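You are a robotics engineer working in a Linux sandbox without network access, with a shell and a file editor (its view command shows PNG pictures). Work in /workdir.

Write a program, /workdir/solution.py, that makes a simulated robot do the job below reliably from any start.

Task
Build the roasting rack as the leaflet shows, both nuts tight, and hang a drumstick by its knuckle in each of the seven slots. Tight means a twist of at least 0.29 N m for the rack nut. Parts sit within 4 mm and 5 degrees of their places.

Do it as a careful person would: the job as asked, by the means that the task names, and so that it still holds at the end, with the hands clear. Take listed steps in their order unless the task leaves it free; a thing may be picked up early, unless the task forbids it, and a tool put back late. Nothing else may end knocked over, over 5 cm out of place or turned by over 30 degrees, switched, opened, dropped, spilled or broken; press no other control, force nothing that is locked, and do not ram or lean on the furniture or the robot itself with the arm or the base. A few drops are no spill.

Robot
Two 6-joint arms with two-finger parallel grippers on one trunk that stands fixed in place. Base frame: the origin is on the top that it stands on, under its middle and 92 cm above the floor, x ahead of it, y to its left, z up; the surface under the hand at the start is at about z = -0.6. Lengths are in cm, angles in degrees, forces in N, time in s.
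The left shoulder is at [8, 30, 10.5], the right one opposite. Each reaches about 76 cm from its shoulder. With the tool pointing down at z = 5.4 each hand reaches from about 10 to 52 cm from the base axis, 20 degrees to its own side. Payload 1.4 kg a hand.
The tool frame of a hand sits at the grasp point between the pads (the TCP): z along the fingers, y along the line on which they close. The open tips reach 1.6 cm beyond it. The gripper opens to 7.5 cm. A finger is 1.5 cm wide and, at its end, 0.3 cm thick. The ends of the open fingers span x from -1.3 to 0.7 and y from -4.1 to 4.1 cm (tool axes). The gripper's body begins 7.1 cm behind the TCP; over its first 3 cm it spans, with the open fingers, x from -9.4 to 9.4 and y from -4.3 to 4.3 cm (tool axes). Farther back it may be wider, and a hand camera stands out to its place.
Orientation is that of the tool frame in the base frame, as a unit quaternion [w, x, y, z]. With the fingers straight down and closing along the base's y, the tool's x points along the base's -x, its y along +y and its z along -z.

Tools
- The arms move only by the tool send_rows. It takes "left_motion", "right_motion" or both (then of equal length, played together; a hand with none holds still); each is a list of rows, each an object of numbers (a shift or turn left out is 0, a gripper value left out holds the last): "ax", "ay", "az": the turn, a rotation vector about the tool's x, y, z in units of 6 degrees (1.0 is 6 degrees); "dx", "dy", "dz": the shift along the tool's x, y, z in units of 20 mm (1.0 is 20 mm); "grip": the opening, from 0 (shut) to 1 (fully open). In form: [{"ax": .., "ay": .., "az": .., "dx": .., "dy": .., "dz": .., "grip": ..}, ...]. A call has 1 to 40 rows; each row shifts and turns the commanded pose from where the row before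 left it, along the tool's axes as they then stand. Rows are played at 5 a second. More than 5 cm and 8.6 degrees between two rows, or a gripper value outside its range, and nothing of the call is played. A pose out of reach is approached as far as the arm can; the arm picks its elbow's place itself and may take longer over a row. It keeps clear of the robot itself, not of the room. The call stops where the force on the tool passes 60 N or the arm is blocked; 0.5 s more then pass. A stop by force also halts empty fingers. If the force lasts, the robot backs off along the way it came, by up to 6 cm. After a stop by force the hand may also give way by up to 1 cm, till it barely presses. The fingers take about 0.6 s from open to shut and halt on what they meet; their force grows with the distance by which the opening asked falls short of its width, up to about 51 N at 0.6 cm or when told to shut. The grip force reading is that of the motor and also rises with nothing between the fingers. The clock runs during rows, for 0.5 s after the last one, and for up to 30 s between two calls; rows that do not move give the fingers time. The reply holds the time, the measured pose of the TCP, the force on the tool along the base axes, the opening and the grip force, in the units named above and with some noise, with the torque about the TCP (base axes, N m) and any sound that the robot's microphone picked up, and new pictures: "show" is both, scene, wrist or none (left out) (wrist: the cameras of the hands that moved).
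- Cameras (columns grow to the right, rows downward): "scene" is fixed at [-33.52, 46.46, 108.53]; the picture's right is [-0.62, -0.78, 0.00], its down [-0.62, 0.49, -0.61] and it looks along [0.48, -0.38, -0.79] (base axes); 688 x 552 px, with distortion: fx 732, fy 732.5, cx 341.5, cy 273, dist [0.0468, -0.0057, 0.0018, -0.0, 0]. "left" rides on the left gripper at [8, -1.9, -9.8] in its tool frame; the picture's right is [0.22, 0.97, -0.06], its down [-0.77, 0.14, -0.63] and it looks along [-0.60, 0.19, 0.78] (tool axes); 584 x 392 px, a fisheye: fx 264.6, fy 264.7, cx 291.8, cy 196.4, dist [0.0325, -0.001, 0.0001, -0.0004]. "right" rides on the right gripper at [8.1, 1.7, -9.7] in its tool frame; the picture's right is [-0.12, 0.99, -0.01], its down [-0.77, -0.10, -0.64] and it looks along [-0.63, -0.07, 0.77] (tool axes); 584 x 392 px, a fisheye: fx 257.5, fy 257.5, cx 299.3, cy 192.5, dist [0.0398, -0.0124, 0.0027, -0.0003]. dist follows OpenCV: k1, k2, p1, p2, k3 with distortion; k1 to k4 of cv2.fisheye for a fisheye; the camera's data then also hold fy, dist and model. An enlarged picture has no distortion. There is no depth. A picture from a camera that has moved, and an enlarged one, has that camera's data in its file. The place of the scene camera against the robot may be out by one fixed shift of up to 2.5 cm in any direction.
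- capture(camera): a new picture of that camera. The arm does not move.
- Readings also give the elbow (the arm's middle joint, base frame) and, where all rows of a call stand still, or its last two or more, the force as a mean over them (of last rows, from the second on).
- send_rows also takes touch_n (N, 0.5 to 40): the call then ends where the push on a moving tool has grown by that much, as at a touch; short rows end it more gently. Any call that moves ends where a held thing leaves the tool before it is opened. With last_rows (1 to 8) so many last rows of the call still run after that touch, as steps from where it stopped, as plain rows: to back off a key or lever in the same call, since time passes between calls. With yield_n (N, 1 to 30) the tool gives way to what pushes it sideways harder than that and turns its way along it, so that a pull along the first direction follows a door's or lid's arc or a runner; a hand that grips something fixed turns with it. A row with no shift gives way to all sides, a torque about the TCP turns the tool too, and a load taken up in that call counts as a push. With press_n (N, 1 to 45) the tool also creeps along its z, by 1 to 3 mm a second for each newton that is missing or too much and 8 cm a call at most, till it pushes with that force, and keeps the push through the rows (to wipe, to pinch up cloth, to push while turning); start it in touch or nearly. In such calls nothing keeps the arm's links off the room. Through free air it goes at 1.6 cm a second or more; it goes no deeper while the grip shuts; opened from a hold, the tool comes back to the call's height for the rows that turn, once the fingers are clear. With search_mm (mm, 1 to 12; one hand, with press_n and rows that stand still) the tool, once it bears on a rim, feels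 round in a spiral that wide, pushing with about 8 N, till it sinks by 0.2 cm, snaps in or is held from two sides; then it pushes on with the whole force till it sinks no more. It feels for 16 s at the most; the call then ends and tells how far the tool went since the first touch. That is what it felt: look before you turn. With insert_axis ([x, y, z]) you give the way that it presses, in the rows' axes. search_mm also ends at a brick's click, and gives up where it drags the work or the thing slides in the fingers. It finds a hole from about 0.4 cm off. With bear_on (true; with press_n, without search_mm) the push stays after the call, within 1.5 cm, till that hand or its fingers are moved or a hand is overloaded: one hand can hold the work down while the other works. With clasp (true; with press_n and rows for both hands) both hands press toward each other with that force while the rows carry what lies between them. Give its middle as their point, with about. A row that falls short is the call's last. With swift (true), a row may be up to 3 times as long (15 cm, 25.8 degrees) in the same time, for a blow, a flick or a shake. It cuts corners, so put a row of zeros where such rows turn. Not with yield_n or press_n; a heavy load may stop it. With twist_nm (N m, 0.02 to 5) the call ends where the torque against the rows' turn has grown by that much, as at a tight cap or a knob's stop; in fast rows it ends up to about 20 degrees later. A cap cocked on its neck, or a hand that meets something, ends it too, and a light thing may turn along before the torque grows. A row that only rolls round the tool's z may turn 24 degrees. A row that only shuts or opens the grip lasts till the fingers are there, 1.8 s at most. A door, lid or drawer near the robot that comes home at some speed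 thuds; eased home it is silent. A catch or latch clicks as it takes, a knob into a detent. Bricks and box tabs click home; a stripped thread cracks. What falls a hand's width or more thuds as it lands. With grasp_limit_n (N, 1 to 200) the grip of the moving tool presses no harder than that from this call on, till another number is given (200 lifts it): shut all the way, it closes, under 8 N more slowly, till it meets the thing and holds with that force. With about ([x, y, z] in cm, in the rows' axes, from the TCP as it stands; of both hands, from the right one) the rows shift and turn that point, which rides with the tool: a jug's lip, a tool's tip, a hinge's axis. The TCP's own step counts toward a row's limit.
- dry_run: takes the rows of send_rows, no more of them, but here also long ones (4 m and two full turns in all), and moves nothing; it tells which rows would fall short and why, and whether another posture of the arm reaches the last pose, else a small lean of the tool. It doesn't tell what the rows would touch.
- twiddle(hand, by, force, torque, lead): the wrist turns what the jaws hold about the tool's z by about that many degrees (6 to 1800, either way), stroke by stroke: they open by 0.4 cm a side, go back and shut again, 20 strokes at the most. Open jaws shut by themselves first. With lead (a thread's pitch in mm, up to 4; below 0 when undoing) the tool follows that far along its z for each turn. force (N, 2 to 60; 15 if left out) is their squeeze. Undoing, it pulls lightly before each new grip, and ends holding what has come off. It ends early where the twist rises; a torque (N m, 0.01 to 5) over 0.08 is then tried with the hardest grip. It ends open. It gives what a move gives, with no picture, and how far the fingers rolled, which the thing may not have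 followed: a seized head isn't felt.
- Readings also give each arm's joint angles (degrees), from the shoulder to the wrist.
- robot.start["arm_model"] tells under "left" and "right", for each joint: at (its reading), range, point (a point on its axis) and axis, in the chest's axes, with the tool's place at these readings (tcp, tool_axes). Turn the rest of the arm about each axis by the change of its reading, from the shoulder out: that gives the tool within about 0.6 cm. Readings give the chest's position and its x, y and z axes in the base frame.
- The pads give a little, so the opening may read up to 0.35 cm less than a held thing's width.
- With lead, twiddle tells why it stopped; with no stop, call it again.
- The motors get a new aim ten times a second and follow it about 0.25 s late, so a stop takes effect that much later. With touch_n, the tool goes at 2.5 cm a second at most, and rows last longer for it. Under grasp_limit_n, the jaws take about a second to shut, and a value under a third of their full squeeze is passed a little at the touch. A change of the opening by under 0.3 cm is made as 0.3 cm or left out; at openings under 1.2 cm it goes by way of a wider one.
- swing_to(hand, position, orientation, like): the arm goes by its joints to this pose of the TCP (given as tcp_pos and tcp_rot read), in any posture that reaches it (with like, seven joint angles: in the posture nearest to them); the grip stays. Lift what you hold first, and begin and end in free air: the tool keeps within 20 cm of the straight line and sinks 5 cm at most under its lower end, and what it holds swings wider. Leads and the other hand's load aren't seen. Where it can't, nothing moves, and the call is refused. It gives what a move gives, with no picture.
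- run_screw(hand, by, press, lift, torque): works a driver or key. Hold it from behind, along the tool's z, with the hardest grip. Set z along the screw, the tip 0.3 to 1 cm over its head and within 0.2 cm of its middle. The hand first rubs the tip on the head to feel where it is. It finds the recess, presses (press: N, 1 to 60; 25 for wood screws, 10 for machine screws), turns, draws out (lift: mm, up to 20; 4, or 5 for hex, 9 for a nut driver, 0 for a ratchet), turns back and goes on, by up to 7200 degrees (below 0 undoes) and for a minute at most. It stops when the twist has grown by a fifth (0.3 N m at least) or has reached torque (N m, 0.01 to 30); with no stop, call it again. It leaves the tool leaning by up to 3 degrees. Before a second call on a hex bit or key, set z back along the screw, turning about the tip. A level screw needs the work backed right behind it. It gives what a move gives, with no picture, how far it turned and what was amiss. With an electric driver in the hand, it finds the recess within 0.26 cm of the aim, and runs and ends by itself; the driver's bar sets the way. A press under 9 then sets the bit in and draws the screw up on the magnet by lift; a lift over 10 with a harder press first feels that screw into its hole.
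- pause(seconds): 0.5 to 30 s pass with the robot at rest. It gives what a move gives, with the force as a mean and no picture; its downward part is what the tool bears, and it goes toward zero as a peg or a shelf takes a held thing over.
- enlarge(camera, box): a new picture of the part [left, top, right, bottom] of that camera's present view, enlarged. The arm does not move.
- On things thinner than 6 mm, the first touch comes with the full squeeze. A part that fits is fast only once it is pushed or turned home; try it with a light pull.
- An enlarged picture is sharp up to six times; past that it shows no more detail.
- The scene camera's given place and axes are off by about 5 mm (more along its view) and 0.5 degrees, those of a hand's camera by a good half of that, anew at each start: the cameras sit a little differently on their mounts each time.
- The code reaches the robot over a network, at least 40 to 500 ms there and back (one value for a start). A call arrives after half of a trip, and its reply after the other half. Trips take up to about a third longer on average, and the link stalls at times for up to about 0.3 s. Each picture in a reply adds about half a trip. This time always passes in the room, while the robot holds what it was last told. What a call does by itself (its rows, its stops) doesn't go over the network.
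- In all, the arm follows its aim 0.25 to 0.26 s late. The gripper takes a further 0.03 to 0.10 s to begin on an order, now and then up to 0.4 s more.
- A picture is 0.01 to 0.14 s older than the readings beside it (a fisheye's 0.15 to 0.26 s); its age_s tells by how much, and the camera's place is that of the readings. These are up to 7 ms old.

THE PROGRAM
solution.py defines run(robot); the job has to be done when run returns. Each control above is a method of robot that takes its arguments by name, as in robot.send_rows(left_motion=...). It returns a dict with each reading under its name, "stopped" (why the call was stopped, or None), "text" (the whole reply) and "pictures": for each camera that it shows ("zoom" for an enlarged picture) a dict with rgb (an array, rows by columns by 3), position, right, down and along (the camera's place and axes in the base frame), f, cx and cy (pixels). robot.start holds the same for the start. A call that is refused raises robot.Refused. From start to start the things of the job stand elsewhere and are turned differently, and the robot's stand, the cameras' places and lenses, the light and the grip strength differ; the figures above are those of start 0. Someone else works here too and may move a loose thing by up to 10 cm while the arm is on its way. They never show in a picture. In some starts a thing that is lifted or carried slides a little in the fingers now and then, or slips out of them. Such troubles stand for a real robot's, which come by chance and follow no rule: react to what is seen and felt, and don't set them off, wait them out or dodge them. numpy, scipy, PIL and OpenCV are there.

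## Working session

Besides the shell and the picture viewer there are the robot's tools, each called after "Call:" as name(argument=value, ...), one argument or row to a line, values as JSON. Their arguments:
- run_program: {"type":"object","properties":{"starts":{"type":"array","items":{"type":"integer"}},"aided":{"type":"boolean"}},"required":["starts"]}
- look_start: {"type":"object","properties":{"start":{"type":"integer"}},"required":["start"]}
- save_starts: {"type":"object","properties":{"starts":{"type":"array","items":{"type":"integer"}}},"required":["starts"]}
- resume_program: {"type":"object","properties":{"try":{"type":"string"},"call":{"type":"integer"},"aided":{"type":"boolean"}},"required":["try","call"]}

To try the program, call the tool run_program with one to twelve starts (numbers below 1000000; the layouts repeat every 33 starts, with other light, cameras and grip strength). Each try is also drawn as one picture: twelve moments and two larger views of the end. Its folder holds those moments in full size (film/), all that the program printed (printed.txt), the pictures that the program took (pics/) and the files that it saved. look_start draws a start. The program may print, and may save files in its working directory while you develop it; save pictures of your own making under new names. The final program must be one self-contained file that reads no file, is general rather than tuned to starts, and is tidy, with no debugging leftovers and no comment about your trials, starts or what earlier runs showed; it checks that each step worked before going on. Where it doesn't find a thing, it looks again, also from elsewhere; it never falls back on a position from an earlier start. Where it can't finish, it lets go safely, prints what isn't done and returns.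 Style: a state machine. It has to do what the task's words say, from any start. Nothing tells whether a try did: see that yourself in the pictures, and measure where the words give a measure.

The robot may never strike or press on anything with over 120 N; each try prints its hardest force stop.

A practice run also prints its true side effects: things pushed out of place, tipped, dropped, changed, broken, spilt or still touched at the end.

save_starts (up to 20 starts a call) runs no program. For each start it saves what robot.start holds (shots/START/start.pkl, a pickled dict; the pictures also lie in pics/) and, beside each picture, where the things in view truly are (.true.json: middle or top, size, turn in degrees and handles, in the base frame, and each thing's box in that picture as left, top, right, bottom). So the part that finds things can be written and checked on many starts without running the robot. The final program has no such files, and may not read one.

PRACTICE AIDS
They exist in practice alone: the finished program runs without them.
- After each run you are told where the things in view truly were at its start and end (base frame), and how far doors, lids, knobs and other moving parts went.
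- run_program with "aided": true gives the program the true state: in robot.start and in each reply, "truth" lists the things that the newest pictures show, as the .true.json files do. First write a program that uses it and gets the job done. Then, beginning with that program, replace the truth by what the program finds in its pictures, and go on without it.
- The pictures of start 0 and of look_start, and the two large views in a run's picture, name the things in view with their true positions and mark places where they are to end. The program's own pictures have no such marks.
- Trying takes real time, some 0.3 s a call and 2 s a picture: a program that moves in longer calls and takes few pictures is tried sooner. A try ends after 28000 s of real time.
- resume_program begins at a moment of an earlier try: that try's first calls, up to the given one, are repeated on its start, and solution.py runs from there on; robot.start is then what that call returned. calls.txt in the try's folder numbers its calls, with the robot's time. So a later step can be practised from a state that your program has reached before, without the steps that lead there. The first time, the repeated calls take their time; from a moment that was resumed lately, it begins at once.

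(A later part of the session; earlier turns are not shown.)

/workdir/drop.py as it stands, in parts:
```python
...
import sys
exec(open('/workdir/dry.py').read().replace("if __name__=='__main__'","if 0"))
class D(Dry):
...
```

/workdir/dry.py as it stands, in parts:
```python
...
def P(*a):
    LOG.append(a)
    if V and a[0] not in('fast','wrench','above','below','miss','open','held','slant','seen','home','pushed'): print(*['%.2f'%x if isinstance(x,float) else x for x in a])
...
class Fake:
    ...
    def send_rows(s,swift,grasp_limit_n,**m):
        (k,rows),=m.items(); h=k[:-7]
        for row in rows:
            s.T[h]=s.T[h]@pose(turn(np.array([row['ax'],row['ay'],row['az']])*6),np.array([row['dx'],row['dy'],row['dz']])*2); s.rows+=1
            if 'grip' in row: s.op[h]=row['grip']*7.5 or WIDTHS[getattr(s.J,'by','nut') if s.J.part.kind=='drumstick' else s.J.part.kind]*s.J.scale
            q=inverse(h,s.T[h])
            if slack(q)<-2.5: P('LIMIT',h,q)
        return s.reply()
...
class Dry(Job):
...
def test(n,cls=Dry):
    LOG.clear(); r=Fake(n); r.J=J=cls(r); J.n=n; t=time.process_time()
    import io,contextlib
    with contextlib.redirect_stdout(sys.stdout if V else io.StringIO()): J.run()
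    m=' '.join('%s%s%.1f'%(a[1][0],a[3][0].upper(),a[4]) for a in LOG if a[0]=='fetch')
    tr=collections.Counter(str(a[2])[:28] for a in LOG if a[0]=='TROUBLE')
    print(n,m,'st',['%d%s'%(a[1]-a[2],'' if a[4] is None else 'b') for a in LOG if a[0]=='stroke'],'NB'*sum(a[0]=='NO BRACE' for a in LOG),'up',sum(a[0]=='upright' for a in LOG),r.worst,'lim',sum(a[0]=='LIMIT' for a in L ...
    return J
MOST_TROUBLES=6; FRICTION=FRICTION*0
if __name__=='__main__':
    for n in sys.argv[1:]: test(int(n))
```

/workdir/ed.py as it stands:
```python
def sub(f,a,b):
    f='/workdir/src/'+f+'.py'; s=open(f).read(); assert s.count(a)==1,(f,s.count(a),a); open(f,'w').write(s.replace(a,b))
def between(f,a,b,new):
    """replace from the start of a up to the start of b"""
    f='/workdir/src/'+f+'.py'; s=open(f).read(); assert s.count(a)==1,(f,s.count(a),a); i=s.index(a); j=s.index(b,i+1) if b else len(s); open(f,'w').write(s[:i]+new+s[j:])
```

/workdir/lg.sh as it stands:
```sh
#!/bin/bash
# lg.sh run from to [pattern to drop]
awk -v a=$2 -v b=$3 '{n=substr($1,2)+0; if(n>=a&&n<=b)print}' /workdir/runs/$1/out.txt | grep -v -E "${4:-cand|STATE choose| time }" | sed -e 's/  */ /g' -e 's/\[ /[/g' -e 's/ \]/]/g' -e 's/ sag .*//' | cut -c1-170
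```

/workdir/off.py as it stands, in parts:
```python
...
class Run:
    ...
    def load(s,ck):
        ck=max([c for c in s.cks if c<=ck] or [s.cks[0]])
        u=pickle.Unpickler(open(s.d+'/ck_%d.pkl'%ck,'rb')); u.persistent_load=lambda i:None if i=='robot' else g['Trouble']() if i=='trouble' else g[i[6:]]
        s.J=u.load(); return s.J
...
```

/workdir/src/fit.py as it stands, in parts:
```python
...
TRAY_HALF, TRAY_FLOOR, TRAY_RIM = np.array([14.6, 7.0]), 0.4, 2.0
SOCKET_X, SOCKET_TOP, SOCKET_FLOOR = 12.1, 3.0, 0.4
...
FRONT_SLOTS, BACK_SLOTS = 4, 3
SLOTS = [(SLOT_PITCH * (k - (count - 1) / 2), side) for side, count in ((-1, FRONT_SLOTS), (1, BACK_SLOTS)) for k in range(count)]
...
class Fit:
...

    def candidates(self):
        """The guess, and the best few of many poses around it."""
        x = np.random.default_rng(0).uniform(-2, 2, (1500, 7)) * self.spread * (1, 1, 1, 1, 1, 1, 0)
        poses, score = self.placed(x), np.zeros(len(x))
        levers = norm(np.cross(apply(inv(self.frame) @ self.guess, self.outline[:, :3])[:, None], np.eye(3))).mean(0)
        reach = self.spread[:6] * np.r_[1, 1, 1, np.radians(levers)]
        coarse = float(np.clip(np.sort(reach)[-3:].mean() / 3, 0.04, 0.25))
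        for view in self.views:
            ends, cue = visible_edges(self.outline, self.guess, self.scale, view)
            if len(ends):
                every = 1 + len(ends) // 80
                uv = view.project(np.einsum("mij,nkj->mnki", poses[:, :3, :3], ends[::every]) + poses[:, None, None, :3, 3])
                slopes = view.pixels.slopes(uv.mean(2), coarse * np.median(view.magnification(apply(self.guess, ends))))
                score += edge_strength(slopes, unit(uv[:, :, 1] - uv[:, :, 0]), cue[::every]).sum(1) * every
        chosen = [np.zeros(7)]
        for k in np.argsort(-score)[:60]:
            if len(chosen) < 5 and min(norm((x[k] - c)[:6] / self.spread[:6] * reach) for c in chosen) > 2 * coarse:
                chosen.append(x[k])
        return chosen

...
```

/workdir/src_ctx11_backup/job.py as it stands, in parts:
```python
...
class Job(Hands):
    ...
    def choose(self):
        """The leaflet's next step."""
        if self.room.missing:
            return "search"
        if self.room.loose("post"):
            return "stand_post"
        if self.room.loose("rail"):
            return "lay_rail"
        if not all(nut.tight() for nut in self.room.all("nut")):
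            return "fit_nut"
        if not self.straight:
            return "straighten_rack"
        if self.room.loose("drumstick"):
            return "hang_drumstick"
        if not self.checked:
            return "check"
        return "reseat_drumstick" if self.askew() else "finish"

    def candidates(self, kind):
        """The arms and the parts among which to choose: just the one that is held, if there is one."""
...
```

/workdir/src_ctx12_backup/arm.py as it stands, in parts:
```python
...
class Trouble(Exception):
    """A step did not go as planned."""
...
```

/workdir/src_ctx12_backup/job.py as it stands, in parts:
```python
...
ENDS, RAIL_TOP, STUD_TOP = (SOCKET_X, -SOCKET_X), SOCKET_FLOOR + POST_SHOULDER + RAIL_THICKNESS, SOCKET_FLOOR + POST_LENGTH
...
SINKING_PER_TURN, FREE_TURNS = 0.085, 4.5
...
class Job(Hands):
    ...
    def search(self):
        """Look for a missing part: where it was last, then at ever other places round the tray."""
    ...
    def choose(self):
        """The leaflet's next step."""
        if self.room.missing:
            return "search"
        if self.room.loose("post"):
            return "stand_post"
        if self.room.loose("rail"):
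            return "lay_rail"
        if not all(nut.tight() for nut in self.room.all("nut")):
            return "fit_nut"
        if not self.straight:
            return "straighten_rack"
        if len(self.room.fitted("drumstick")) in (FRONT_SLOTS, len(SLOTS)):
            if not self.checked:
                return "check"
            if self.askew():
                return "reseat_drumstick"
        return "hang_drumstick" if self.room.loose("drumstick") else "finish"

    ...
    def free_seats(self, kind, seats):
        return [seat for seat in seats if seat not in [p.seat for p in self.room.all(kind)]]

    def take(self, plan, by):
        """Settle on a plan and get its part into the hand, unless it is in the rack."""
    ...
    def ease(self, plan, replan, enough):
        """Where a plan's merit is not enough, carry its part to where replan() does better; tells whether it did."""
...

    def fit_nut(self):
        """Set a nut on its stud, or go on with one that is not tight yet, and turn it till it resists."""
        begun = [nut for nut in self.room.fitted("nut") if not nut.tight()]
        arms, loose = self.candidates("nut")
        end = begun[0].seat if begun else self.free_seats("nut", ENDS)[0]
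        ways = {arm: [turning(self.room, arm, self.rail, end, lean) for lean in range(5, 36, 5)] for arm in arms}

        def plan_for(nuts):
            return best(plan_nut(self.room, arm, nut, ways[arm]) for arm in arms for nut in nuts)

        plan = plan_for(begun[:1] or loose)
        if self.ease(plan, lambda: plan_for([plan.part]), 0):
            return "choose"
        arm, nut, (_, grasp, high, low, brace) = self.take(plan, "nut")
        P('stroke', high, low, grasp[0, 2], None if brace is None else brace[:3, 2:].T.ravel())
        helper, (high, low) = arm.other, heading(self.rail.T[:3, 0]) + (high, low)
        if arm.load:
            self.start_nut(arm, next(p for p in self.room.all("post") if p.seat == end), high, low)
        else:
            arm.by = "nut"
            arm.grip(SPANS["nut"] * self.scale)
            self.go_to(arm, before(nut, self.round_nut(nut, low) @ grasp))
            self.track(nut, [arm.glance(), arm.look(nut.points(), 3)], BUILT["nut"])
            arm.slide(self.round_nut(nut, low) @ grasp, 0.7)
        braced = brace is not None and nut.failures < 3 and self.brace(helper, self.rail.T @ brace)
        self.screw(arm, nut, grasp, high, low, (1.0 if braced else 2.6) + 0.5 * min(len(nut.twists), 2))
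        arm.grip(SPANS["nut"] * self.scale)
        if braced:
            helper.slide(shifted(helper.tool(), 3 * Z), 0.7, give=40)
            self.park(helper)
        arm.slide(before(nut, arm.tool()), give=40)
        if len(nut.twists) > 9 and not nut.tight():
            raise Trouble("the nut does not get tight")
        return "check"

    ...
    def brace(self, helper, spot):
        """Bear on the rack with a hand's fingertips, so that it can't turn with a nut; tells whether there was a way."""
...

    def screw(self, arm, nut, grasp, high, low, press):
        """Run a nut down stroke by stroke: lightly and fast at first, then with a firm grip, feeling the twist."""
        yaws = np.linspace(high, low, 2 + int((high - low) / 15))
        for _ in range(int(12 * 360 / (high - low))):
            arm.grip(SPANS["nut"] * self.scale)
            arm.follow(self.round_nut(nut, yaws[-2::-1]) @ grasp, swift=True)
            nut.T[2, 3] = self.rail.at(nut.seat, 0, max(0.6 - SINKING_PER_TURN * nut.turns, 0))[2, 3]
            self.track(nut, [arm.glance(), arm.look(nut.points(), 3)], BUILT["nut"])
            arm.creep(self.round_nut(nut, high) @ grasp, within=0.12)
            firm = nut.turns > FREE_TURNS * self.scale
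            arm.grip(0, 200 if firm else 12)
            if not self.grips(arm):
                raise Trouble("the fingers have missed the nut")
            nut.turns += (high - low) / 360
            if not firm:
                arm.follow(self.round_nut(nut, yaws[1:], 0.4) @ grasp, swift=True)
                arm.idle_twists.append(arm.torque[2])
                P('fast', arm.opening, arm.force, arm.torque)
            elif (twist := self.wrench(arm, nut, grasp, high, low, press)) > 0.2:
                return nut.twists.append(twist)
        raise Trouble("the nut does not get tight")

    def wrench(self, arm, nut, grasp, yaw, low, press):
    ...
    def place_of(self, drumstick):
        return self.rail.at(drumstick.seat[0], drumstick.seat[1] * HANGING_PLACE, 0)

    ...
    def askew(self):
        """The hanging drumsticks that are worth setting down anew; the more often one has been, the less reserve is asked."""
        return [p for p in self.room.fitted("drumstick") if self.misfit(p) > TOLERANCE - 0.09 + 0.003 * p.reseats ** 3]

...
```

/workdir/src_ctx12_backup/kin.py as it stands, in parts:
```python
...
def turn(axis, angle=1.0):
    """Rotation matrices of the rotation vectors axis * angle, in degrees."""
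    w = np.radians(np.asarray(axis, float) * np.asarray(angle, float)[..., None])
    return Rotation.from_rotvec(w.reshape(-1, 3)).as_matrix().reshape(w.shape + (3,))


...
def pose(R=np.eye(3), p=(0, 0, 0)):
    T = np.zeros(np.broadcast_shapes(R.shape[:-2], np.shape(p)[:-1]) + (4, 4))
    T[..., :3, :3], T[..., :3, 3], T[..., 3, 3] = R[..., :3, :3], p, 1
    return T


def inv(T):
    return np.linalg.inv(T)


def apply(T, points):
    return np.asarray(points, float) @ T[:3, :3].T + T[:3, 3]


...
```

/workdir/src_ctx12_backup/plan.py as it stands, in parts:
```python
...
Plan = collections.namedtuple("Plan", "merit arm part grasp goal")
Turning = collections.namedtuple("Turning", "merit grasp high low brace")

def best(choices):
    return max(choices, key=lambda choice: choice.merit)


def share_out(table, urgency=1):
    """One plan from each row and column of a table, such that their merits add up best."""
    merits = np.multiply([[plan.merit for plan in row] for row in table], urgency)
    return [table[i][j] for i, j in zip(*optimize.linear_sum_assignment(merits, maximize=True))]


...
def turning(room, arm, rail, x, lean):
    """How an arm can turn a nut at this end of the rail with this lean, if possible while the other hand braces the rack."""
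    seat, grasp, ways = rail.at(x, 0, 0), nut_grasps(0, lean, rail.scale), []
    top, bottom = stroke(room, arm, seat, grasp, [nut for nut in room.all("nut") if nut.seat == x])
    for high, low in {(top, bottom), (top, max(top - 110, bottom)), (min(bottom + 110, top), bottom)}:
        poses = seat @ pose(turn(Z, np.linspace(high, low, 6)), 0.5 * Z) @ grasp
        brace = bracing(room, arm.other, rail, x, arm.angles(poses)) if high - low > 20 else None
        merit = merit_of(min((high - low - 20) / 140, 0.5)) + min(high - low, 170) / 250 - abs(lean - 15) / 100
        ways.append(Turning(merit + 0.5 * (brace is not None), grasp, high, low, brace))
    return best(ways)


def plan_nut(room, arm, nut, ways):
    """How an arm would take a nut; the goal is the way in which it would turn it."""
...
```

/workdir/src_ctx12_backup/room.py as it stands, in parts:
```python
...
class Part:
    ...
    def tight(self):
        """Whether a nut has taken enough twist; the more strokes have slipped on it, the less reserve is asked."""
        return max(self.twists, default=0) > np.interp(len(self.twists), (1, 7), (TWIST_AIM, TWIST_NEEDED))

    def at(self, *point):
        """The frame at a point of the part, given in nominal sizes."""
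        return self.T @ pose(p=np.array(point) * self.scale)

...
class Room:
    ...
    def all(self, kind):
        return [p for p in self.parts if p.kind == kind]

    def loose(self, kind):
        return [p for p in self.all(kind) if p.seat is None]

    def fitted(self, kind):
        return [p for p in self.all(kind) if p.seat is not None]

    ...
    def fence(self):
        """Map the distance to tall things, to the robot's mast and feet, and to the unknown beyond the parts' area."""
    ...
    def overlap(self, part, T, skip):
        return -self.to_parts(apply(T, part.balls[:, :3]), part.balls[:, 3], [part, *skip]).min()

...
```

View /tmp/m.png

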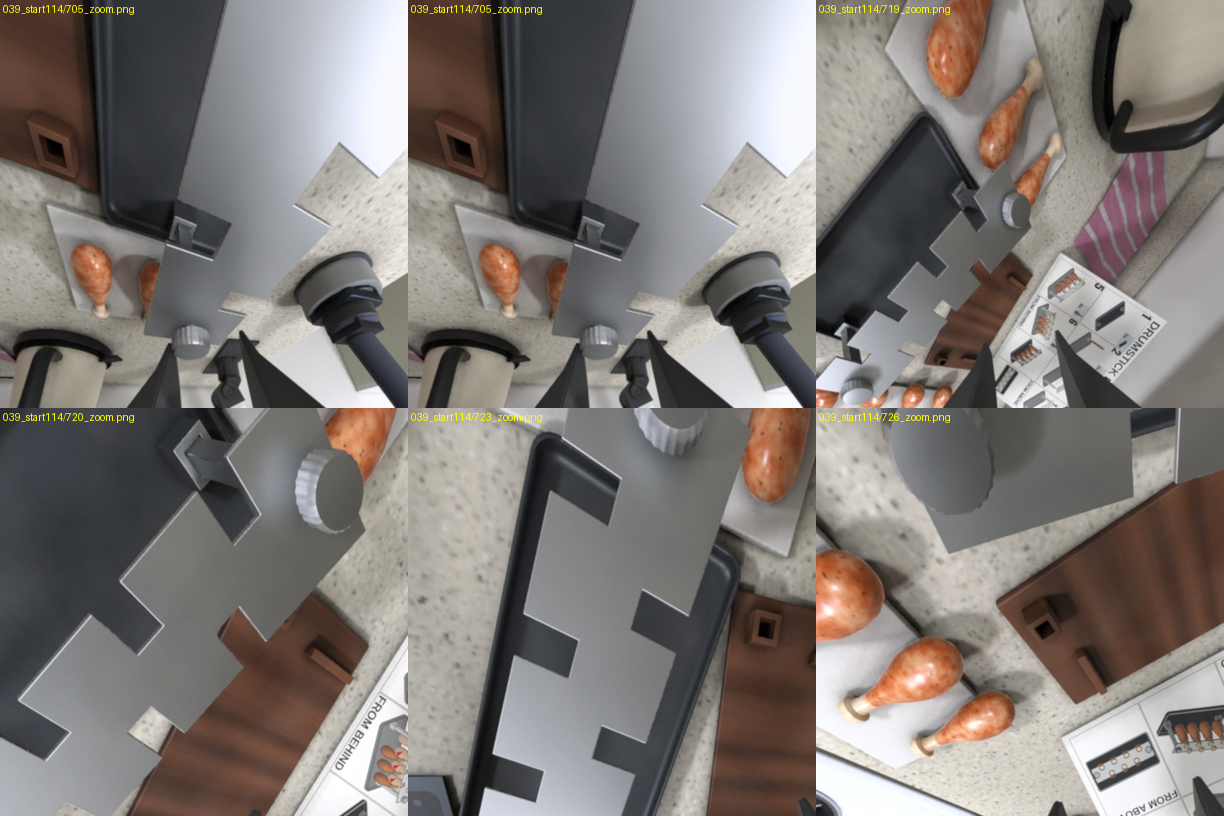

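```bash
cd /workdir; cat > t_br.py <<'E'
import sys
exec(open('/workdir/dry.py').read().replace("if __name__=='__main__'","if 0"))
class D(Dry):
    def setup(s):
        for x,p in zip(ENDS,s.room.all('post')):
            p.homes.append(p.T); p.seat=x; p.T=s.tray.at(x,0,SOCKET_FLOOR)
        s.rail.seat=0; s.rail.T=s.tray.at(0,0,RAIL_TOP)
        out=[]
        for end in ENDS:
            for arm in s.arms:
                ways=[turning(s.room,arm,s.rail,end,lean) for lean in range(5,36,5)]; w=best(ways)
                out.append('%s %3d%s %5.1f [%s]'%(arm.hand[0],w.high-w.low,'b' if w.brace is not None else ' ',w.merit,' '.join('%5.1f'%plan_nut(s.room,arm,n,ways).merit for n in s.room.all('nut'))))
        s.note='%s '%s.tray.T[:2,3].round()+' | '.join(out)
    def choose(s): return None
for n in sys.argv[1:]:
    import io
    with contextlib.redirect_stdout(io.StringIO()): J=test(int(n),D)
    print(n,J.note,flush=True)
E
(python t_br.py $(seq 0 2 32) > /tmp/a &  python t_br.py $(seq 1 2 32) > /tmp/b; wait); sort -n /tmp/a /tmp/b
```

```text
0 [20.  4.] l 120    1.0 [  1.6   1.6] | r 190b   1.7 [  2.3   2.3] | l 160b   1.6 [  2.2   2.2] | r 120    0.8 [  1.4   1.4]
1 [ 23. -11.] l  40   -0.2 [  0.4   0.4] | r 120b   1.5 [  2.1   2.0] | l 160b   1.6 [  2.2   2.0] | r 140    1.1 [  1.7   1.6]
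2 [ 18. -15.] l   0  -10.3 [ -9.7  -9.9] | r  90b   1.4 [  2.0   2.0] | l 120b   1.5 [  2.1   1.8] | r 160    1.1 [  1.7   1.7]
3 [23. -5.] l  80    0.5 [  1.1   1.1] | r 130b   1.5 [  2.1   2.1] | l 150b   1.6 [  2.2   2.2] | r 120    0.9 [  1.5   1.5]
4 [25. -4.] l 100    0.8 [  1.4   1.4] | r 190b   1.7 [  2.3   2.3] | l 180b   1.7 [  2.3   2.2] | r 120    0.9 [  1.5   1.5]
5 [23. -1.] l 110    0.8 [  1.4   1.4] | r 190b   1.7 [  2.3   2.3] | l 190b   1.7 [  2.3   2.3] | r 110    0.9 [  1.5   1.5]
6 [24. -8.] l  60    0.3 [  0.9   0.9] | r 150b   1.6 [  2.2   2.2] | l 180b   1.7 [  2.3   2.2] | r 130    1.0 [  1.6   1.6]
7 [ 22. -12.] l   0  -10.3 [ -9.7  -9.8] | r 120b   1.5 [  2.1   2.1] | l 140b   1.6 [  2.2   2.1] | r 140    1.1 [  1.7   1.7]
8 [22. -7.] l  90    0.7 [  1.3   1.3] | r 150b   1.6 [  2.2   2.2] | l 170b   1.7 [  2.3   2.1] | r 140    1.0 [  1.6   1.6]
9 [ 18. -15.] l   0  -10.3 [ -9.7  -9.8] | r 110b   1.4 [  2.0   2.0] | l 150b   1.6 [  2.1   2.0] | r 170    1.1 [  1.7   1.7]
10 [25. -4.] l 110    0.8 [  1.4   1.4] | r 180b   1.7 [  2.3   2.3] | l 190b   1.7 [  2.3   2.2] | r 130    1.0 [  1.6   1.6]
11 [ 23. -13.] l   0  -10.3 [ -9.8  -9.9] | r 100b   1.4 [  2.0   2.0] | l 130b   1.5 [  2.1   2.1] | r 120    1.0 [  1.6   1.6]
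12 [19.  1.] l 120    1.0 [  1.6   1.6] | r 170b   1.7 [  2.3   2.3] | l 190b   1.7 [  2.3   2.3] | r 130    0.9 [  1.5   1.5]
13 [25. -1.] l 110    0.8 [  1.4   1.4] | r 180b   1.7 [  2.3   2.3] | l 170b   1.7 [  2.3   2.3] | r 130    0.9 [  1.5   1.5]
14 [ 27. -11.] l   0  -10.3 [ -9.7  -9.8] | r 180b   1.7 [  2.3   2.3] | l 120b   1.5 [  2.1   2.1] | r 160    1.1 [  1.7   1.7]
15 [ 21. -18.] l   0  -10.3 [ -9.8  -9.9] | r 130b   1.5 [  2.1   2.1] | l 140b   1.5 [  2.1   2.0] | r 180    1.2 [  1.8   1.8]
16 [ 20. -17.] l   0  -10.3 [ -9.8  -9.9] | r  90b   1.4 [  2.0   2.0] | l 130b   1.5 [  2.1   2.0] | r 150    1.1 [  1.7   1.7]
17 [ 20. -14.] l   0  -10.3 [ -9.7  -9.9] | r 150b   1.6 [  2.2   2.2] | l 140b   1.6 [  2.2   1.9] | r 190    1.2 [  1.8   1.8]
18 [19. -5.] l 110    0.7 [  1.3   1.3] | r 150b   1.6 [  2.2   2.2] | l 150b   1.6 [  2.2   2.2] | r 120    1.0 [  1.6   1.6]
19 [28. -9.] l   0  -10.3 [ -9.7  -9.8] | r 180b   1.7 [  2.3   2.3] | l 160b   1.6 [  2.2   2.1] | r 140    1.1 [  1.7   1.7]
20 [25. -9.] l  30   -0.5 [  0.1   0.1] | r 210b   1.7 [  2.3   2.3] | l 170b   1.7 [  2.3   2.1] | r 170    1.2 [  1.8   1.8]
21 [27. -8.] l  40   -0.2 [  0.4   0.4] | r 180b   1.7 [  2.2   2.3] | l 200b   1.7 [  2.3   2.2] | r 130    1.0 [  1.6   1.6]
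22 [ 21. -13.] l   0  -10.3 [ -9.7 -10.1] | r 120b   1.5 [  2.1   2.1] | l 150b   1.6 [  2.2   1.8] | r 160    1.1 [  1.7   1.7]
23 [21. -2.] l 100    0.7 [  1.3   1.3] | r 130b   1.5 [  2.1   2.1] | l 110b   1.4 [  2.0   2.0] | r 110    0.8 [  1.4   1.4]
24 [ 28. -21.] l   0  -10.3 [ -9.8 -50.1] | r 180b   1.7 [  2.3   2.3] | l 110b   1.3 [  1.9 -38.4] | r 170    1.2 [  1.8   1.8]
25 [20. -5.] l 100    0.8 [  1.4   1.4] | r 160b   1.6 [  2.2   2.2] | l 140b   1.6 [  2.2   2.1] | r 130    1.0 [  1.6   1.6]
26 [ 24. -20.] l   0  -10.3 [ -9.8 -50.1] | r 190b   1.7 [  2.3   2.3] | l 120b   1.5 [  2.1 -38.3] | r 200    1.2 [  1.8   1.8]
27 [24. -4.] l 100    0.7 [  1.3   1.3] | r 160b   1.6 [  2.2   2.2] | l 140b   1.6 [  2.2   2.1] | r 110    0.8 [  1.4   1.4]
28 [23. -2.] l 120    0.8 [  1.4   1.4] | r 180b   1.7 [  2.3   2.3] | l 160b   1.6 [  2.2   2.2] | r 130    0.9 [  1.5   1.5]
29 [26. -7.] l  70    0.4 [  1.0   1.0] | r 180b   1.7 [  2.3   2.3] | l 180b   1.7 [  2.3   2.3] | r 140    1.1 [  1.7   1.7]
30 [26. -2.] l 110    0.7 [  1.3   1.3] | r 150b   1.6 [  2.2   2.2] | l 160b   1.6 [  2.2   2.2] | r 110    0.8 [  1.4   1.4]
31 [ 27. -12.] l   0  -10.3 [ -9.7 -10.7] | r 170b   1.7 [  2.3   2.3] | l 140b   1.6 [  2.2   1.2] | r 150    1.1 [  1.7   1.7]
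32 [ 22. -32.] l   0  -10.3 [-50.1 -50.1] | r 140b   1.6 [  2.2   2.2] | l  50b   0.6 [-39.1 -39.1] | r 140    1.1 [  1.7   1.7]
```

```bash
cd /workdir; cat > /tmp/e.py <<'E'
import sys; sys.path.insert(0,'/workdir')
from ed import *
sub('plan','"merit grasp high low brace")','"merit end grasp high low brace")')
sub('plan','Turning(merit + 0.5 * (brace is not None), grasp, high, low, brace)','Turning(merit + (-0.7 if brace is None else 0.5), x, grasp, high, low, brace)')
between('job','    def fit_nut(self):','        helper, (high, low) = arm.other','''    def fit_nut(self):
        """Set a nut on its stud, or go on with one that is not tight yet, and turn it till it resists.

        Where the hand that brings it leaves no room for the other to brace the rack, they may swap roles for the last turns."""
        begun = [nut for nut in self.room.fitted("nut") if not nut.tight()][:1]
        (arms, loose), ends = self.candidates("nut"), [nut.seat for nut in begun] or self.free_seats("nut", ENDS)
        ways = {(arm, end): [turning(self.room, arm, self.rail, end, lean) for lean in range(5, 36, 5)] for arm in arms for end in ends}

        def plan_for(nut, end):
            return best(plan_nut(self.room, arm, nut, ways[arm, end]) for arm in arms)

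        plan = share_out([[plan_for(nut, end) for nut in begun or loose] for end in ends])[0]
        if self.ease(plan, lambda: plan_for(plan.part, plan.goal.end), 0):
            return "choose"
        arm, nut, (_, end, grasp, high, low, brace) = self.take(plan, "nut")
        P('stroke', high, low, grasp[0, 2], None if brace is None else brace[:3, 2:].T.ravel())
        turns = FREE_TURNS * self.scale - 0.5 if arm.load and brace is None else 12
''')
sub('job','self.screw(arm, nut, grasp, high, low, (1.0 if braced else 2.6) + 0.5 * min(len(nut.twists), 2))','self.screw(arm, nut, grasp, high, low, turns, (1.0 if braced else 2.6) + 0.5 * min(len(nut.twists), 2))')
sub('job','if len(nut.twists) > 9 and not nut.tight():','if (nut.turns > 12 or len(nut.twists) > 9) and not nut.tight():')
sub('job','''def screw(self, arm, nut, grasp, high, low, press):
        """Run a nut down stroke by stroke: lightly and fast at first, then with a firm grip, feeling the twist."""''','''def screw(self, arm, nut, grasp, high, low, turns, press):
        """Run a nut down by so many turns at most: lightly and fast at first, then with a firm grip, feeling the twist."""''')
sub('job','int(12 * 360 / (high - low))','int(turns * 360 / (high - low))')
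sub('job','''                return nut.twists.append(twist)
        raise Trouble("the nut does not get tight")
''','''                nut.twists.append(twist)
                break
''')
between('job','        if len(self.room.fitted("drumstick")) in (FRONT_SLOTS','    def candidates','''        if self.room.loose("drumstick"):
            return "hang_drumstick"
        if not self.checked:
            return "check"
        return "reseat_drumstick" if self.askew() else "finish"

''')
E
python /tmp/e.py; grep -n "FRONT_SLOTS\|^TRAY\|^SOCKET\|^KNUCKLE\|^SLOTS" src/{kin,cam,fit,find,arm,room,plan,job}.py; python dry.py 32 24 26 31 15
cat > drop.py <<'E'
# drop.py starts... : dry run with the rack built, k drumsticks hung, and one fallen in or by the tray (poses as seen in runs)
import sys
exec(open('/workdir/dry.py').read().replace("if __name__=='__main__'","if 0"))
KINDS={'A':(0.5,2.4,0),'B':(6.8,3.6,-19),'C':(10.8,1.9,-6),'D':(4.3,2.7,29)}
class D(Dry):
    def setup(s):
        rnd=s.rnd; s.straight=True; k=s.scale
        for p in s.room.parts:
            if p.kind!='drumstick': p.homes.append(p.T)
        for x,p,n in zip(ENDS,s.room.all('post'),s.room.all('nut')):
            p.seat=n.seat=x; p.T=s.tray.at(x,0,SOCKET_FLOOR); n.T=s.tray.at(x,0,RAIL_TOP); n.twists=[1]
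        s.rail.seat=0; s.rail.T=s.tray.at(0,0,RAIL_TOP)
        order=[SLOTS[i] for i in [*rnd.permutation(4),*4+rnd.permutation(3)]]; D_=[s.room.all('drumstick')[i] for i in rnd.permutation(7)]; h=rnd.integers(7)
        if h>3 and rnd.random()<.5: order[0],order[h]=order[h],order[0]
        for p,slot in zip(D_[:h],order): p.homes.append(p.T); p.seat=slot; p.T=s.place_of(p)
        p=s.fallen=D_[h]; p.homes.append(p.T); x,side=order[h]; kind=rnd.choice(list('AAABBBCCDEE'))
        for _ in range(9999):
            if kind!='E':
                y,z,el=KINDS[kind]; m=np.array([x+rnd.normal(0,.5),side*(y+rnd.normal(0,.6 if kind=='A' else .2)),0])
                p.T=s.tray.T@pose(turn(Z,90*side+rnd.normal(0,8))@turn(Y,90-el),(m+z*Z)*k)@pose(p=7.2*k*Z); break
            yaw=rnd.uniform(0,360); m=np.array([x+rnd.normal(0,2),side*rnd.normal(3,1.5),0]); d=turn(Z,yaw)@X
            if (abs(m[:2])>TRAY_HALF-2.3).any(): continue
            for tilt in range(95,60,-2):
                p.T=s.tray.T@pose(turn(Z,yaw)@turn(Y,tilt),(m+2.36*Z)*k)@pose(p=7.5*k*Z)
                if s.room.overlap(p,p.T,[o for o in s.room.parts if o is not s.tray])<0.1: break
            if s.room.overlap(p,p.T,[])<0.35: break
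        s.note='%s %d hung, slot %s knuckle %s world %s'%(kind,h,order[h],apply(inv(s.tray.T),p.T[:3,3])/k,p.T[:2,3].round()); s.room.fence()
    def choose(s): return 'finish' if s.fallen.seat else Dry.choose(s)
MOST_TROUBLES=3
if __name__=='__main__':
  for n in sys.argv[1:]:
    import io
    with contextlib.redirect_stdout(sys.stdout if V else io.StringIO()): J=test(int(n),D)
    tr=collections.Counter(str(a[2])[:18] for a in LOG if a[0]=='TROUBLE')
    print(n,'ok' if J.fallen.seat else 'FAIL',J.note,*['%s%s%.1f.'%(a[1][0],a[3][0].upper(),a[4]) for a in LOG if a[0]=='fetch'],*tr,flush=True)
E
(python drop.py $(seq 0 2 43) > /tmp/a &  python drop.py $(seq 1 2 43) > /tmp/b; wait); sort -k3,3 -k1,1n /tmp/a /tmp/b | sed -e 's/  */ /g'
```

```text
src/fit.py:6:TRAY_HALF, TRAY_FLOOR, TRAY_RIM = np.array([14.6, 7.0]), 0.4, 2.0
src/fit.py:7:SOCKET_X, SOCKET_TOP, SOCKET_FLOOR = 12.1, 3.0, 0.4
src/fit.py:11:KNUCKLE_RADIUS, KNUCKLE_MIDDLE, DRUMSTICK_MIDDLE = 1.12, 0.62, -4.6
src/fit.py:15:FRONT_SLOTS, BACK_SLOTS = 4, 3
src/fit.py:16:SLOTS = [(SLOT_PITCH * (k - (count - 1) / 2), side) for side, count in ((-1, FRONT_SLOTS), (1, BACK_SLOTS)) for k in range(count)]
src/fit.py:61:SOCKET = np.vstack([rim(ring(width * DIAGONAL, 4, Z * SOCKET_TOP)[::way], BRIGHTER) for width, way in ((2.1, 1), (1.3, -1))])
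32 pR1.0 pR1.0 rR0.7 rR0.8 nR2.2 nR1.0 rR0.8 kR1.0 kR0.8 kL0.7 kR0.6 kR1.1 kR0.3 kR0.0 st ['140b', '140', '50b']  up 23 [ 1.  -0.3  2.7  1.2  1.5  5.3  0.6] lim 0 42s 
24 pR1.0 pR1.0 rR1.0 nR2.3 nL1.9 rR1.0 kR1.2 kR1.2 kR1.0 kL0.7 kR0.7 kR0.3 kR0.2 st ['180b', '110b']  up 19 [ 1.1 -0.4  2.5  2.9  3.1  3.2  2.9] lim 0 18s 
26 pR1.0 pR1.0 rR0.9 rR0.7 nR2.3 nL2.1 rR1.0 kR1.2 kR1.1 kR1.0 kL0.9 kR1.0 kR0.9 kR0.9 st ['190b', '140b']  up 14 [0.9 0.5 2.8 2.  4.4 4.  2.2] lim 0 25s 
31 pR1.0 pR1.0 rR0.8 rR0.6 nR2.3 nL2.2 rR1.0 kR1.2 kR1.2 kR1.2 kR1.1 kR1.0 kL0.8 kR0.7 st ['170b', '140b']  up 17 [ 0.9 -0.6  2.5  3.2  1.3  1.3  4.5] lim 0 28s 
15 pR1.0 pL0.1 rR0.9 nR2.1 nL2.1 rR0.9 kR1.1 kR1.1 kR1.0 kR0.8 kR1.1 kR1.1 kR0.7 st ['130b', '140b']  up 18 [1.  0.  2.2 3.2 2.3 2.8 2. ] lim 0 32s 
0 ok A 0 hung, slot (8.7, -1) knuckle [ 8.1 -7.8 2.4] world [13. -4.] kR-0.6.
5 ok A 5 hung, slot (0.0, 1) knuckle [-0.3 7. 2.4] world [30. 0.] kL-1.1.
10 ok A 5 hung, slot (0.0, 1) knuckle [-0.3 8. 2.4] world [32. -3.] kR0.2.
11 ok A 2 hung, slot (-2.9, -1) knuckle [-2.4 -8.5 2.4] world [ 15. -10.] kR0.9.
21 ok A 0 hung, slot (-2.9, -1) knuckle [-3.4 -8.5 2.4] world [18. -6.] kL0.9.
27 ok A 0 hung, slot (8.7, -1) knuckle [ 8.9 -8.1 2.4] world [ 14. -12.] kL0.6.
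28 ok A 4 hung, slot (5.8, 1) knuckle [5.2 7.2 2.4] world [30. -7.] kR-0.4.
35 FAIL A 3 hung, slot (-8.7, -1) knuckle [-10.1 -7.7 2.4] world [10. -6.] no hand can move t
37 FAIL A 1 hung, slot (2.9, -1) knuckle [ 1.3 -8.7 2.4] world [16. -4.] no hand can move t
38 ok A 1 hung, slot (-8.7, -1) knuckle [-8.7 -7.4 2.4] world [15. 7.] kR-0.1.
42 ok A 5 hung, slot (-2.9, -1) knuckle [-4.2 -7.9 2.4] world [ 9. -13.] kR0.4.
2 FAIL B 0 hung, slot (2.9, -1) knuckle [ 3.6 -13.3 1.3] world [ 6. -20.] kR1.1. kR1.0. kR1.0. kR0.4. kR1.1. kR0.7. no hand can move t
3 ok B 3 hung, slot (8.7, -1) knuckle [ 8.8 -13.7 1.3] world [ 7. -13.] kR1.0. kR1.1. kL1.0. kR0.7.
7 ok B 4 hung, slot (0.0, 1) knuckle [-1.1 13.6 1.3] world [ 36. -11.] kR1.1. kR0.9.
12 ok B 3 hung, slot (-8.7, -1) knuckle [ -8. -13.6 1.3] world [ 8. 11.] kL1.2. kR1.1. kL0.9.
13 ok B 4 hung, slot (2.9, -1) knuckle [ 4.2 -13.5 1.3] world [12. -5.] kL1.0. kR1.2. kL0.7.
16 ok B 0 hung, slot (2.9, -1) knuckle [ 2.2 -13.7 1.3] world [ 6. -18.] kR1.0. kR1.0. kL1.0. kR-0.1. kR1.0. kR1.0. kR0.3. the drumstick does
22 FAIL B 1 hung, slot (8.7, -1) knuckle [ 9.7 -13.7 1.3] world [ 8. -22.] kR1.1. kR1.0. kL1.0. kR1.1. kL0.9. no hand can move t
25 ok B 0 hung, slot (-2.9, -1) knuckle [ -2.8 -13.7 1.3] world [ 7. -0.] kL1.1. kR1.1. kL1.0. kR0.9. kR0.8. dR-0.0. kR1.0. kR-0.5.
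33 ok B 0 hung, slot (-8.7, -1) knuckle [ -6.8 -13.4 1.3] world [ 6. 10.] kR1.1. kL1.1. kR1.1. kR1.0. kL0.8. kL0.7. kR0.6.
34 ok B 6 hung, slot (-8.7, -1) knuckle [ -9.1 -13.4 1.3] world [10. -3.] kL-0.5.
40 ok B 4 hung, slot (2.9, -1) knuckle [ 3.1 -13.8 1.3] world [ 7. -15.] kR1.0. kR0.9.
41 ok B 1 hung, slot (2.9, -1) knuckle [ 1.9 -13.4 1.3] world [ 9. -7.] kL1.1. kR1.1. kR1.1. kR1.1. kL1.0. kL-0.3.
43 ok B 1 hung, slot (8.7, -1) knuckle [ 8.3 -13.7 1.3] world [ 13. -11.] kL1.1. kR0.9.
1 ok C 0 hung, slot (2.9, -1) knuckle [ 3.8 -17.8 1.1] world [ 6. -15.] kR1.1. kR1.1. kL1.0. kR0.9.
9 ok C 1 hung, slot (2.9, -1) knuckle [ 2.5 -18.1 1.1] world [ 0. -22.] kR1.1. kR1.0. kR0.6. kR1.1. kR1.0. kR-0.9.
14 ok C 4 hung, slot (-5.8, 1) knuckle [-6.8 17.9 1.1] world [43. -1.] kR1.0. kR1.2. kR0.9.
15 ok C 3 hung, slot (-2.9, -1) knuckle [ -3. -18.1 1.1] world [ 3. -13.] kR1.1. kR1.1. kR1.1. kR0.6.
17 ok C 0 hung, slot (8.7, -1) knuckle [ 9.4 -17.7 1.1] world [ 5. -26.] kR1.2. kR1.2. kR1.0. kR0.7. kR0.8. kL0.3. dL-1.3. kR1.1.
29 ok C 1 hung, slot (-8.7, -1) knuckle [ -7.8 -17.9 1.1] world [ 9. -2.] kR1.2. kR1.2. kL0.9. kR1.0. kR0.4. kL0.3.
30 ok C 6 hung, slot (-5.8, 1) knuckle [-6.2 17.8 1.1] world [45. 3.] kL1.0.
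36 ok C 4 hung, slot (8.7, -1) knuckle [ 9.7 -18.1 1.1] world [ 3. -14.] kR1.0. kR0.7.
4 ok D 3 hung, slot (-2.9, -1) knuckle [ -2.8 -10.5 6.2] world [15. 0.] kL1.1.
19 ok D 0 hung, slot (2.9, -1) knuckle [ 3.5 -10.1 6.2] world [ 19. -14.] kR1.0.
20 ok D 3 hung, slot (-2.9, -1) knuckle [ -2.4 -10.8 6.2] world [14. -8.] kR1.1.
24 FAIL D 0 hung, slot (2.9, -1) knuckle [ 2.6 -10.7 6.2] world [ 18. -26.] no hand can move t
26 ok D 4 hung, slot (5.8, 1) knuckle [ 6.7 10.8 6.2] world [ 35. -25.] kR1.2.
39 ok D 1 hung, slot (8.7, -1) knuckle [ 9.3 -10.3 6.2] world [ 16. -19.] kR1.0.
6 ok E 0 hung, slot (2.9, -1) knuckle [ 7.2 -9.8 2.2] world [ 16. -17.] kR0.6.
8 FAIL E 3 hung, slot (-2.9, -1) knuckle [-9.8 1.1 3.3] world [25. 3.] no hand can move t
18 ok E 0 hung, slot (2.9, -1) knuckle [5.1 1.4 6. ] world [ 20. -10.] dR-0.6. kR1.1. kR1.1. kR1.0.
23 FAIL E 1 hung, slot (2.9, -1) knuckle [-0.6 3.6 1.7] world [24. -1.] no hand can move t
31 ok E 1 hung, slot (-8.7, -1) knuckle [-15.4 -8.3 2.8] world [16. 1.] kR0.9.
32 FAIL E 5 hung, slot (-8.7, -1) knuckle [-4.8 -8. 2.8] world [ 14. -27.] no hand can move t
```

```bash
cd /workdir; cat > /tmp/t.py <<'E'
import re,glob,numpy as np
A=lambda s:np.array(s.split(),float); rows=[]
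for d in sorted(glob.glob('runs/03[6-9]*')):
    try: t=open(d+'/out.txt').read()
    except: continue
    ev=[(m[1],A(m[2]),A(m[3]),m[4]) for m in re.finditer(r'\] (lean|rocked) \[(.*?)\] \[(.*?)\](.*)',t)]
    for i in range(len(ev)-3):
        if [e[0] for e in ev[i:i+4]]==['lean','rocked','rocked','lean']:
            a,b,c,e=ev[i:i+4]; tr=[A(re.search(r'\[(.*)\]',x[3])[1]) for x in (a,e)]
            h=re.findall(r'fetch rail .*? (left|right) ',t)[-1][0]
            rows.append((e[1][1],'%s %s lean0 %5.2f out %5.2f (F %4.1f %4.1f) back %5.2f (F %4.1f) lean1 %5.2f roll %4.1f -> %4.1f tray dx %5.2f'%(d[5:],h,a[1][1],a[1][1]+b[1][1],b[2][0],b[2][2],a[1][1]+c[1][1],c[2][0],e[1][1],a[2][0],e[2][0],tr[1][0]-tr[0][0])))
for r in sorted(rows): print(r[1])
E
python /tmp/t.py
```

```text
039_start114 l lean0 -0.12 out  0.37 (F -1.0  0.2) back  0.14 (F  0.6) lean1 -0.29 roll  1.1 ->  0.9 tray dx  0.04
039_start114 l lean0 -0.24 out  0.43 (F -0.9  0.6) back  0.20 (F  0.1) lean1 -0.25 roll  0.8 ->  0.2 tray dx  0.25
039_start139 r lean0 -0.13 out  0.36 (F -4.1  0.5) back  0.00 (F  0.6) lean1 -0.22 roll  1.9 ->  1.7 tray dx  0.00
039_start135 l lean0 -0.24 out  0.43 (F -2.5  0.0) back  0.13 (F  0.6) lean1 -0.19 roll  2.8 ->  2.4 tray dx  0.05
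039_start107 l lean0 -0.29 out  0.32 (F -2.6  0.6) back  0.01 (F  1.2) lean1 -0.16 roll  2.8 ->  1.7 tray dx  0.01
039_start111 l lean0 -0.15 out  0.23 (F -4.0  0.4) back -0.06 (F  0.6) lean1 -0.16 roll  1.6 ->  1.8 tray dx  0.02
037_start102 r lean0 -0.42 out  0.20 (F -2.0 -0.9) back -0.10 (F  1.0) lean1 -0.13 roll  2.4 ->  1.4 tray dx  0.02
038_start136 l lean0 -0.08 out  0.31 (F -4.1  0.2) back  0.06 (F  1.3) lean1 -0.12 roll  1.9 ->  2.1 tray dx  0.08
037_start104 r lean0 -0.03 out  0.39 (F -3.2  1.1) back  0.04 (F  1.8) lean1 -0.09 roll  1.9 ->  2.1 tray dx -0.03
038_start127 r lean0 -0.34 out  0.28 (F -2.1  0.2) back  0.10 (F  0.8) lean1 -0.08 roll  3.0 ->  2.1 tray dx  0.25
037_start106 r lean0 -0.09 out  0.42 (F -4.2 -0.5) back -0.02 (F  1.4) lean1 -0.06 roll  1.6 ->  1.3 tray dx  0.00
039_start110 r lean0 -0.36 out  0.44 (F -6.5  5.8) back  0.00 (F  1.3) lean1 -0.06 roll  2.6 ->  1.2 tray dx -0.01
038_start125 r lean0 -0.03 out  0.36 (F -4.1  1.4) back  0.05 (F  1.9) lean1 -0.05 roll  1.7 ->  1.7 tray dx  0.01
037_start100 r lean0 -0.35 out  0.42 (F -2.5  3.1) back  0.07 (F  1.1) lean1 -0.01 roll  2.7 ->  1.4 tray dx  0.05
038_start134 r lean0 -0.21 out  0.46 (F -3.4  1.8) back  0.06 (F  1.6) lean1 -0.00 roll  2.2 ->  1.8 tray dx  0.10
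037_start130 r lean0 -0.33 out  0.26 (F -3.8  3.5) back -0.05 (F  1.4) lean1  0.01 roll  3.2 ->  2.3 tray dx  0.05
037_start103 l lean0 -0.35 out  0.24 (F -3.1 -0.1) back -0.03 (F  0.7) lean1  0.03 roll  3.2 ->  1.8 tray dx  0.06
039_start121 r lean0 -0.18 out  0.46 (F -4.5  1.3) back  0.07 (F  1.2) lean1  0.03 roll  2.0 ->  1.2 tray dx  0.00
037_start128 r lean0 -0.31 out  0.26 (F -2.7  1.1) back -0.04 (F  0.4) lean1  0.04 roll  3.4 ->  2.3 tray dx  0.01
037_start105 r lean0 -0.22 out  0.29 (F -4.0  1.1) back -0.06 (F  1.7) lean1  0.05 roll  2.3 ->  1.6 tray dx  0.02
038_start131 r lean0  0.21 out  0.43 (F -3.6 -1.1) back  0.11 (F  2.3) lean1  0.05 roll  0.5 ->  1.0 tray dx -0.03
037_start123 r lean0 -0.38 out  0.30 (F -4.6  1.4) back  0.01 (F  1.0) lean1  0.06 roll  3.0 ->  2.0 tray dx  0.06
039_start108 r lean0 -0.20 out  0.37 (F -2.1  0.5) back  0.04 (F  1.9) lean1  0.06 roll  2.1 ->  1.0 tray dx -0.02
038_start115 r lean0 -0.13 out  0.43 (F -3.9  2.4) back  0.08 (F  0.2) lean1  0.07 roll  1.9 ->  1.4 tray dx -0.01
036_start83 r lean0 -0.52 out  0.40 (F -3.5  3.8) back  0.09 (F  1.5) lean1  0.08 roll  3.3 ->  1.6 tray dx  0.01
039_start112 l lean0 -0.19 out  0.33 (F -3.2  0.7) back -0.04 (F  1.2) lean1  0.09 roll  2.8 ->  1.9 tray dx  0.00
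038_start120 r lean0 -0.30 out  0.35 (F -2.5  1.2) back  0.02 (F  1.4) lean1  0.11 roll  3.0 ->  1.6 tray dx  0.02
038_start109 r lean0 -0.36 out  0.28 (F -3.1  1.0) back -0.01 (F  0.2) lean1  0.13 roll  3.3 ->  1.6 tray dx  0.02
038_start113 r lean0 -0.33 out  0.36 (F -2.9  1.4) back  0.08 (F  2.0) lean1  0.13 roll  3.1 ->  1.8 tray dx  0.02
```

```bash
cd /workdir; ./lg.sh 039_start114 1080 1102; python jq.py 039_start114 1081 1092 | cut -c1-250; python - <<'E'
import pickle,glob,re
for d in sorted(glob.glob('runs/03[5-9]*/log.pkl')):
    try: L=pickle.load(open(d,'rb'))
    except: continue
    n=0
    for i,(nm,k,r) in enumerate(L):
        if 'out of reach' in r.get('text','') and n<2:
            n+=1; t=r['text']; j=t.index('out of reach'); h='left' if 'left_motion' in k else 'right'
            print(d[5:-8],i,h,r[h+'_tcp_pos'],r[h+'_joint angles'],t[j+48:j+200].split('\n')[0])
E
```

```text
[1080] hanging? (8.7, -1) 0.29
[1080] adopt drumstick [14.17 -17.69 2.38] [-0.87 0.5 0.] 0.51 0.82
[1080] STATE hang_drumstick
[1080] ease drumstick -1.54 0.72 -10.14 [29.41 5.09 2.22] [-0.21 -0.97 -0.09]
[1080] fetch knuckle [14.17 -17.69 2.38] right -1.54 z [0.61 0.06 -0.79]
[1086] fit176 drumstick [13.72 -17.34 2.66] d [-0.47 0.32 0.28] [-0.02 -0.02 -0.37] sup 0.83 0.45 53 -
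[1090] TROUBLE hang_drumstick the right arm fell short
[1090] STATE recover
[1092] STATE search
[1102] hanging? (8.7, -1) 0.17
[1102] adopt drumstick [14.13 -17.65 2.56] [-0.87 0.5 0.01] 0.51 0.81
[1102] STATE hang_drumstick
[1102] ease drumstick -10.38 1.25 -9.70 [29.41 5.09 2.22] [-0.21 -0.97 -0.09]
[1102] TROUBLE hang_drumstick no hand can move the drumstick
[1102] STATE recover
[1102] STATE hang_drumstick
[1102] ease drumstick -10.38 1.43 -9.53 [29.41 5.09 2.22] [-0.21 -0.97 -0.09]
[1102] TROUBLE hang_drumstick no hand can move the drumstick
[1102] STATE recover
[1102] STATE hang_drumstick
[1102] ease drumstick -9.73 1.61 -9.87 [29.41 5.09 2.22] [-0.21 -0.97 -0.09]
[1102] TROUBLE hang_drumstick no hand can move the drumstick
[1102] STATE recover
[1102] STATE search
1081 r 1 q -34.4 -21.1 84.7 85.0 -0.8 -0.5 | c-q -0.6 0.7 -0.8 0.6 0.9 0.6 | p 22.8 -41.8 28.6 | F 0 0 -1 tz 0.00 op 4.46 G4.4 
1082 l 18 q 5.3 -20.5 83.3 85.7 0.4 0.1 | c-q -0.2 -0.2 0.9 -0.7 -0.1 -0.1 | p 26.5 32.0 29.0 | F -0 -2 1 tz 0.00 op 3.80  
1083 r 40 q 115.1 -17.1 140.7 76.0 -36.2 37.3 | c-q -0.2 -0.5 -0.1 -0.1 0.6 -0.6 | p 13.4 -17.5 10.2 | F -2 1 1 tz 0.04 op 4.46  
1084 r 3 q 112.1 -17.0 143.3 71.1 -34.3 28.6 | c-q 0.0 -0.6 0.2 -0.3 0.6 -0.2 | p 13.3 -18.5 8.2 | F -1 1 1 tz 0.02 op 4.46  
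1087 r 1 q 112.5 -16.0 142.3 71.7 -33.7 27.2 | c-q 0.6 0.5 -1.0 0.5 0.6 -0.6 | p 13.0 -18.4 8.3 | F 2 -3 -0 tz 0.01 op 4.46  
1088 r 7 q 112.6 -15.0 143.2 69.8 -33.6 27.1 | c-q 0.3 6.0 6.3 -11.8 0.2 -0.2 | p 12.9 -18.3 7.6 | F -0 -0 1 tz 0.03 op 4.46  
1091 r 13 q 118.5 -19.2 133.9 85.8 -39.0 50.8 | c-q -0.4 -0.5 -0.5 0.3 -0.5 -0.2 | p 13.2 -15.7 14.6 | F -1 -1 -2 tz 0.00 op 4.46  
1092 r 6 q 115.0 -34.1 126.2 87.0 -33.8 60.8 | c-q -0.3 -0.4 -0.3 0.1 0.4 0.4 | p 13.0 -15.6 18.3 | F -1 -0 -1 tz -0.05 op 4.46  
035_start95 903 right [16.54, 21.09, 4.98] [80.6, 42.2, 0.0, 65.6, 46.7, 88.0, -37.0] row 6 (row 6: the arm would meet the other arm; short by 0.9 cm and 0.0 degrees)
035_start95 912 right [16.6, 20.93, 3.84] [78.3, 48.0, 0.0, 56.8, 54.8, 81.2, -36.5] row 7 (row 7: the arm would meet the other arm; short by 0.9 cm and 0.0 degrees)
035_start97 1125 right [8.66, -16.45, 7.27] [66.1, -22.0, 0.0, 134.2, 70.6, 92.2, 57.1] row 19 (row 19: the arm would meet the robot's body; short by 0.9 cm and 1.0 degrees)
035_start97 1138 right [8.9, -16.83, 7.4] [65.3, -21.4, 0.0, 133.7, 71.5, 92.4, 54.4] row 17 (row 17: the arm would meet the robot's body; short by 0.5 cm and 0.0 degrees)
037_start128 946 right [16.0, 20.64, 8.34] [85.4, 46.0, 0.0, 52.4, 59.9, 101.9, -34.4] row 1 (row 1: the arm would meet the other arm; short by 0.6 cm and 0.0 degrees)
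039_start114 1088 right [12.89, -18.26, 7.62] [112.6, -15.0, 0.0, 143.2, 69.8, 123.6, -27.1] row 2 (row 2: the arm would meet the robot's body; short by 0.5 cm and 0.0 degrees)
```

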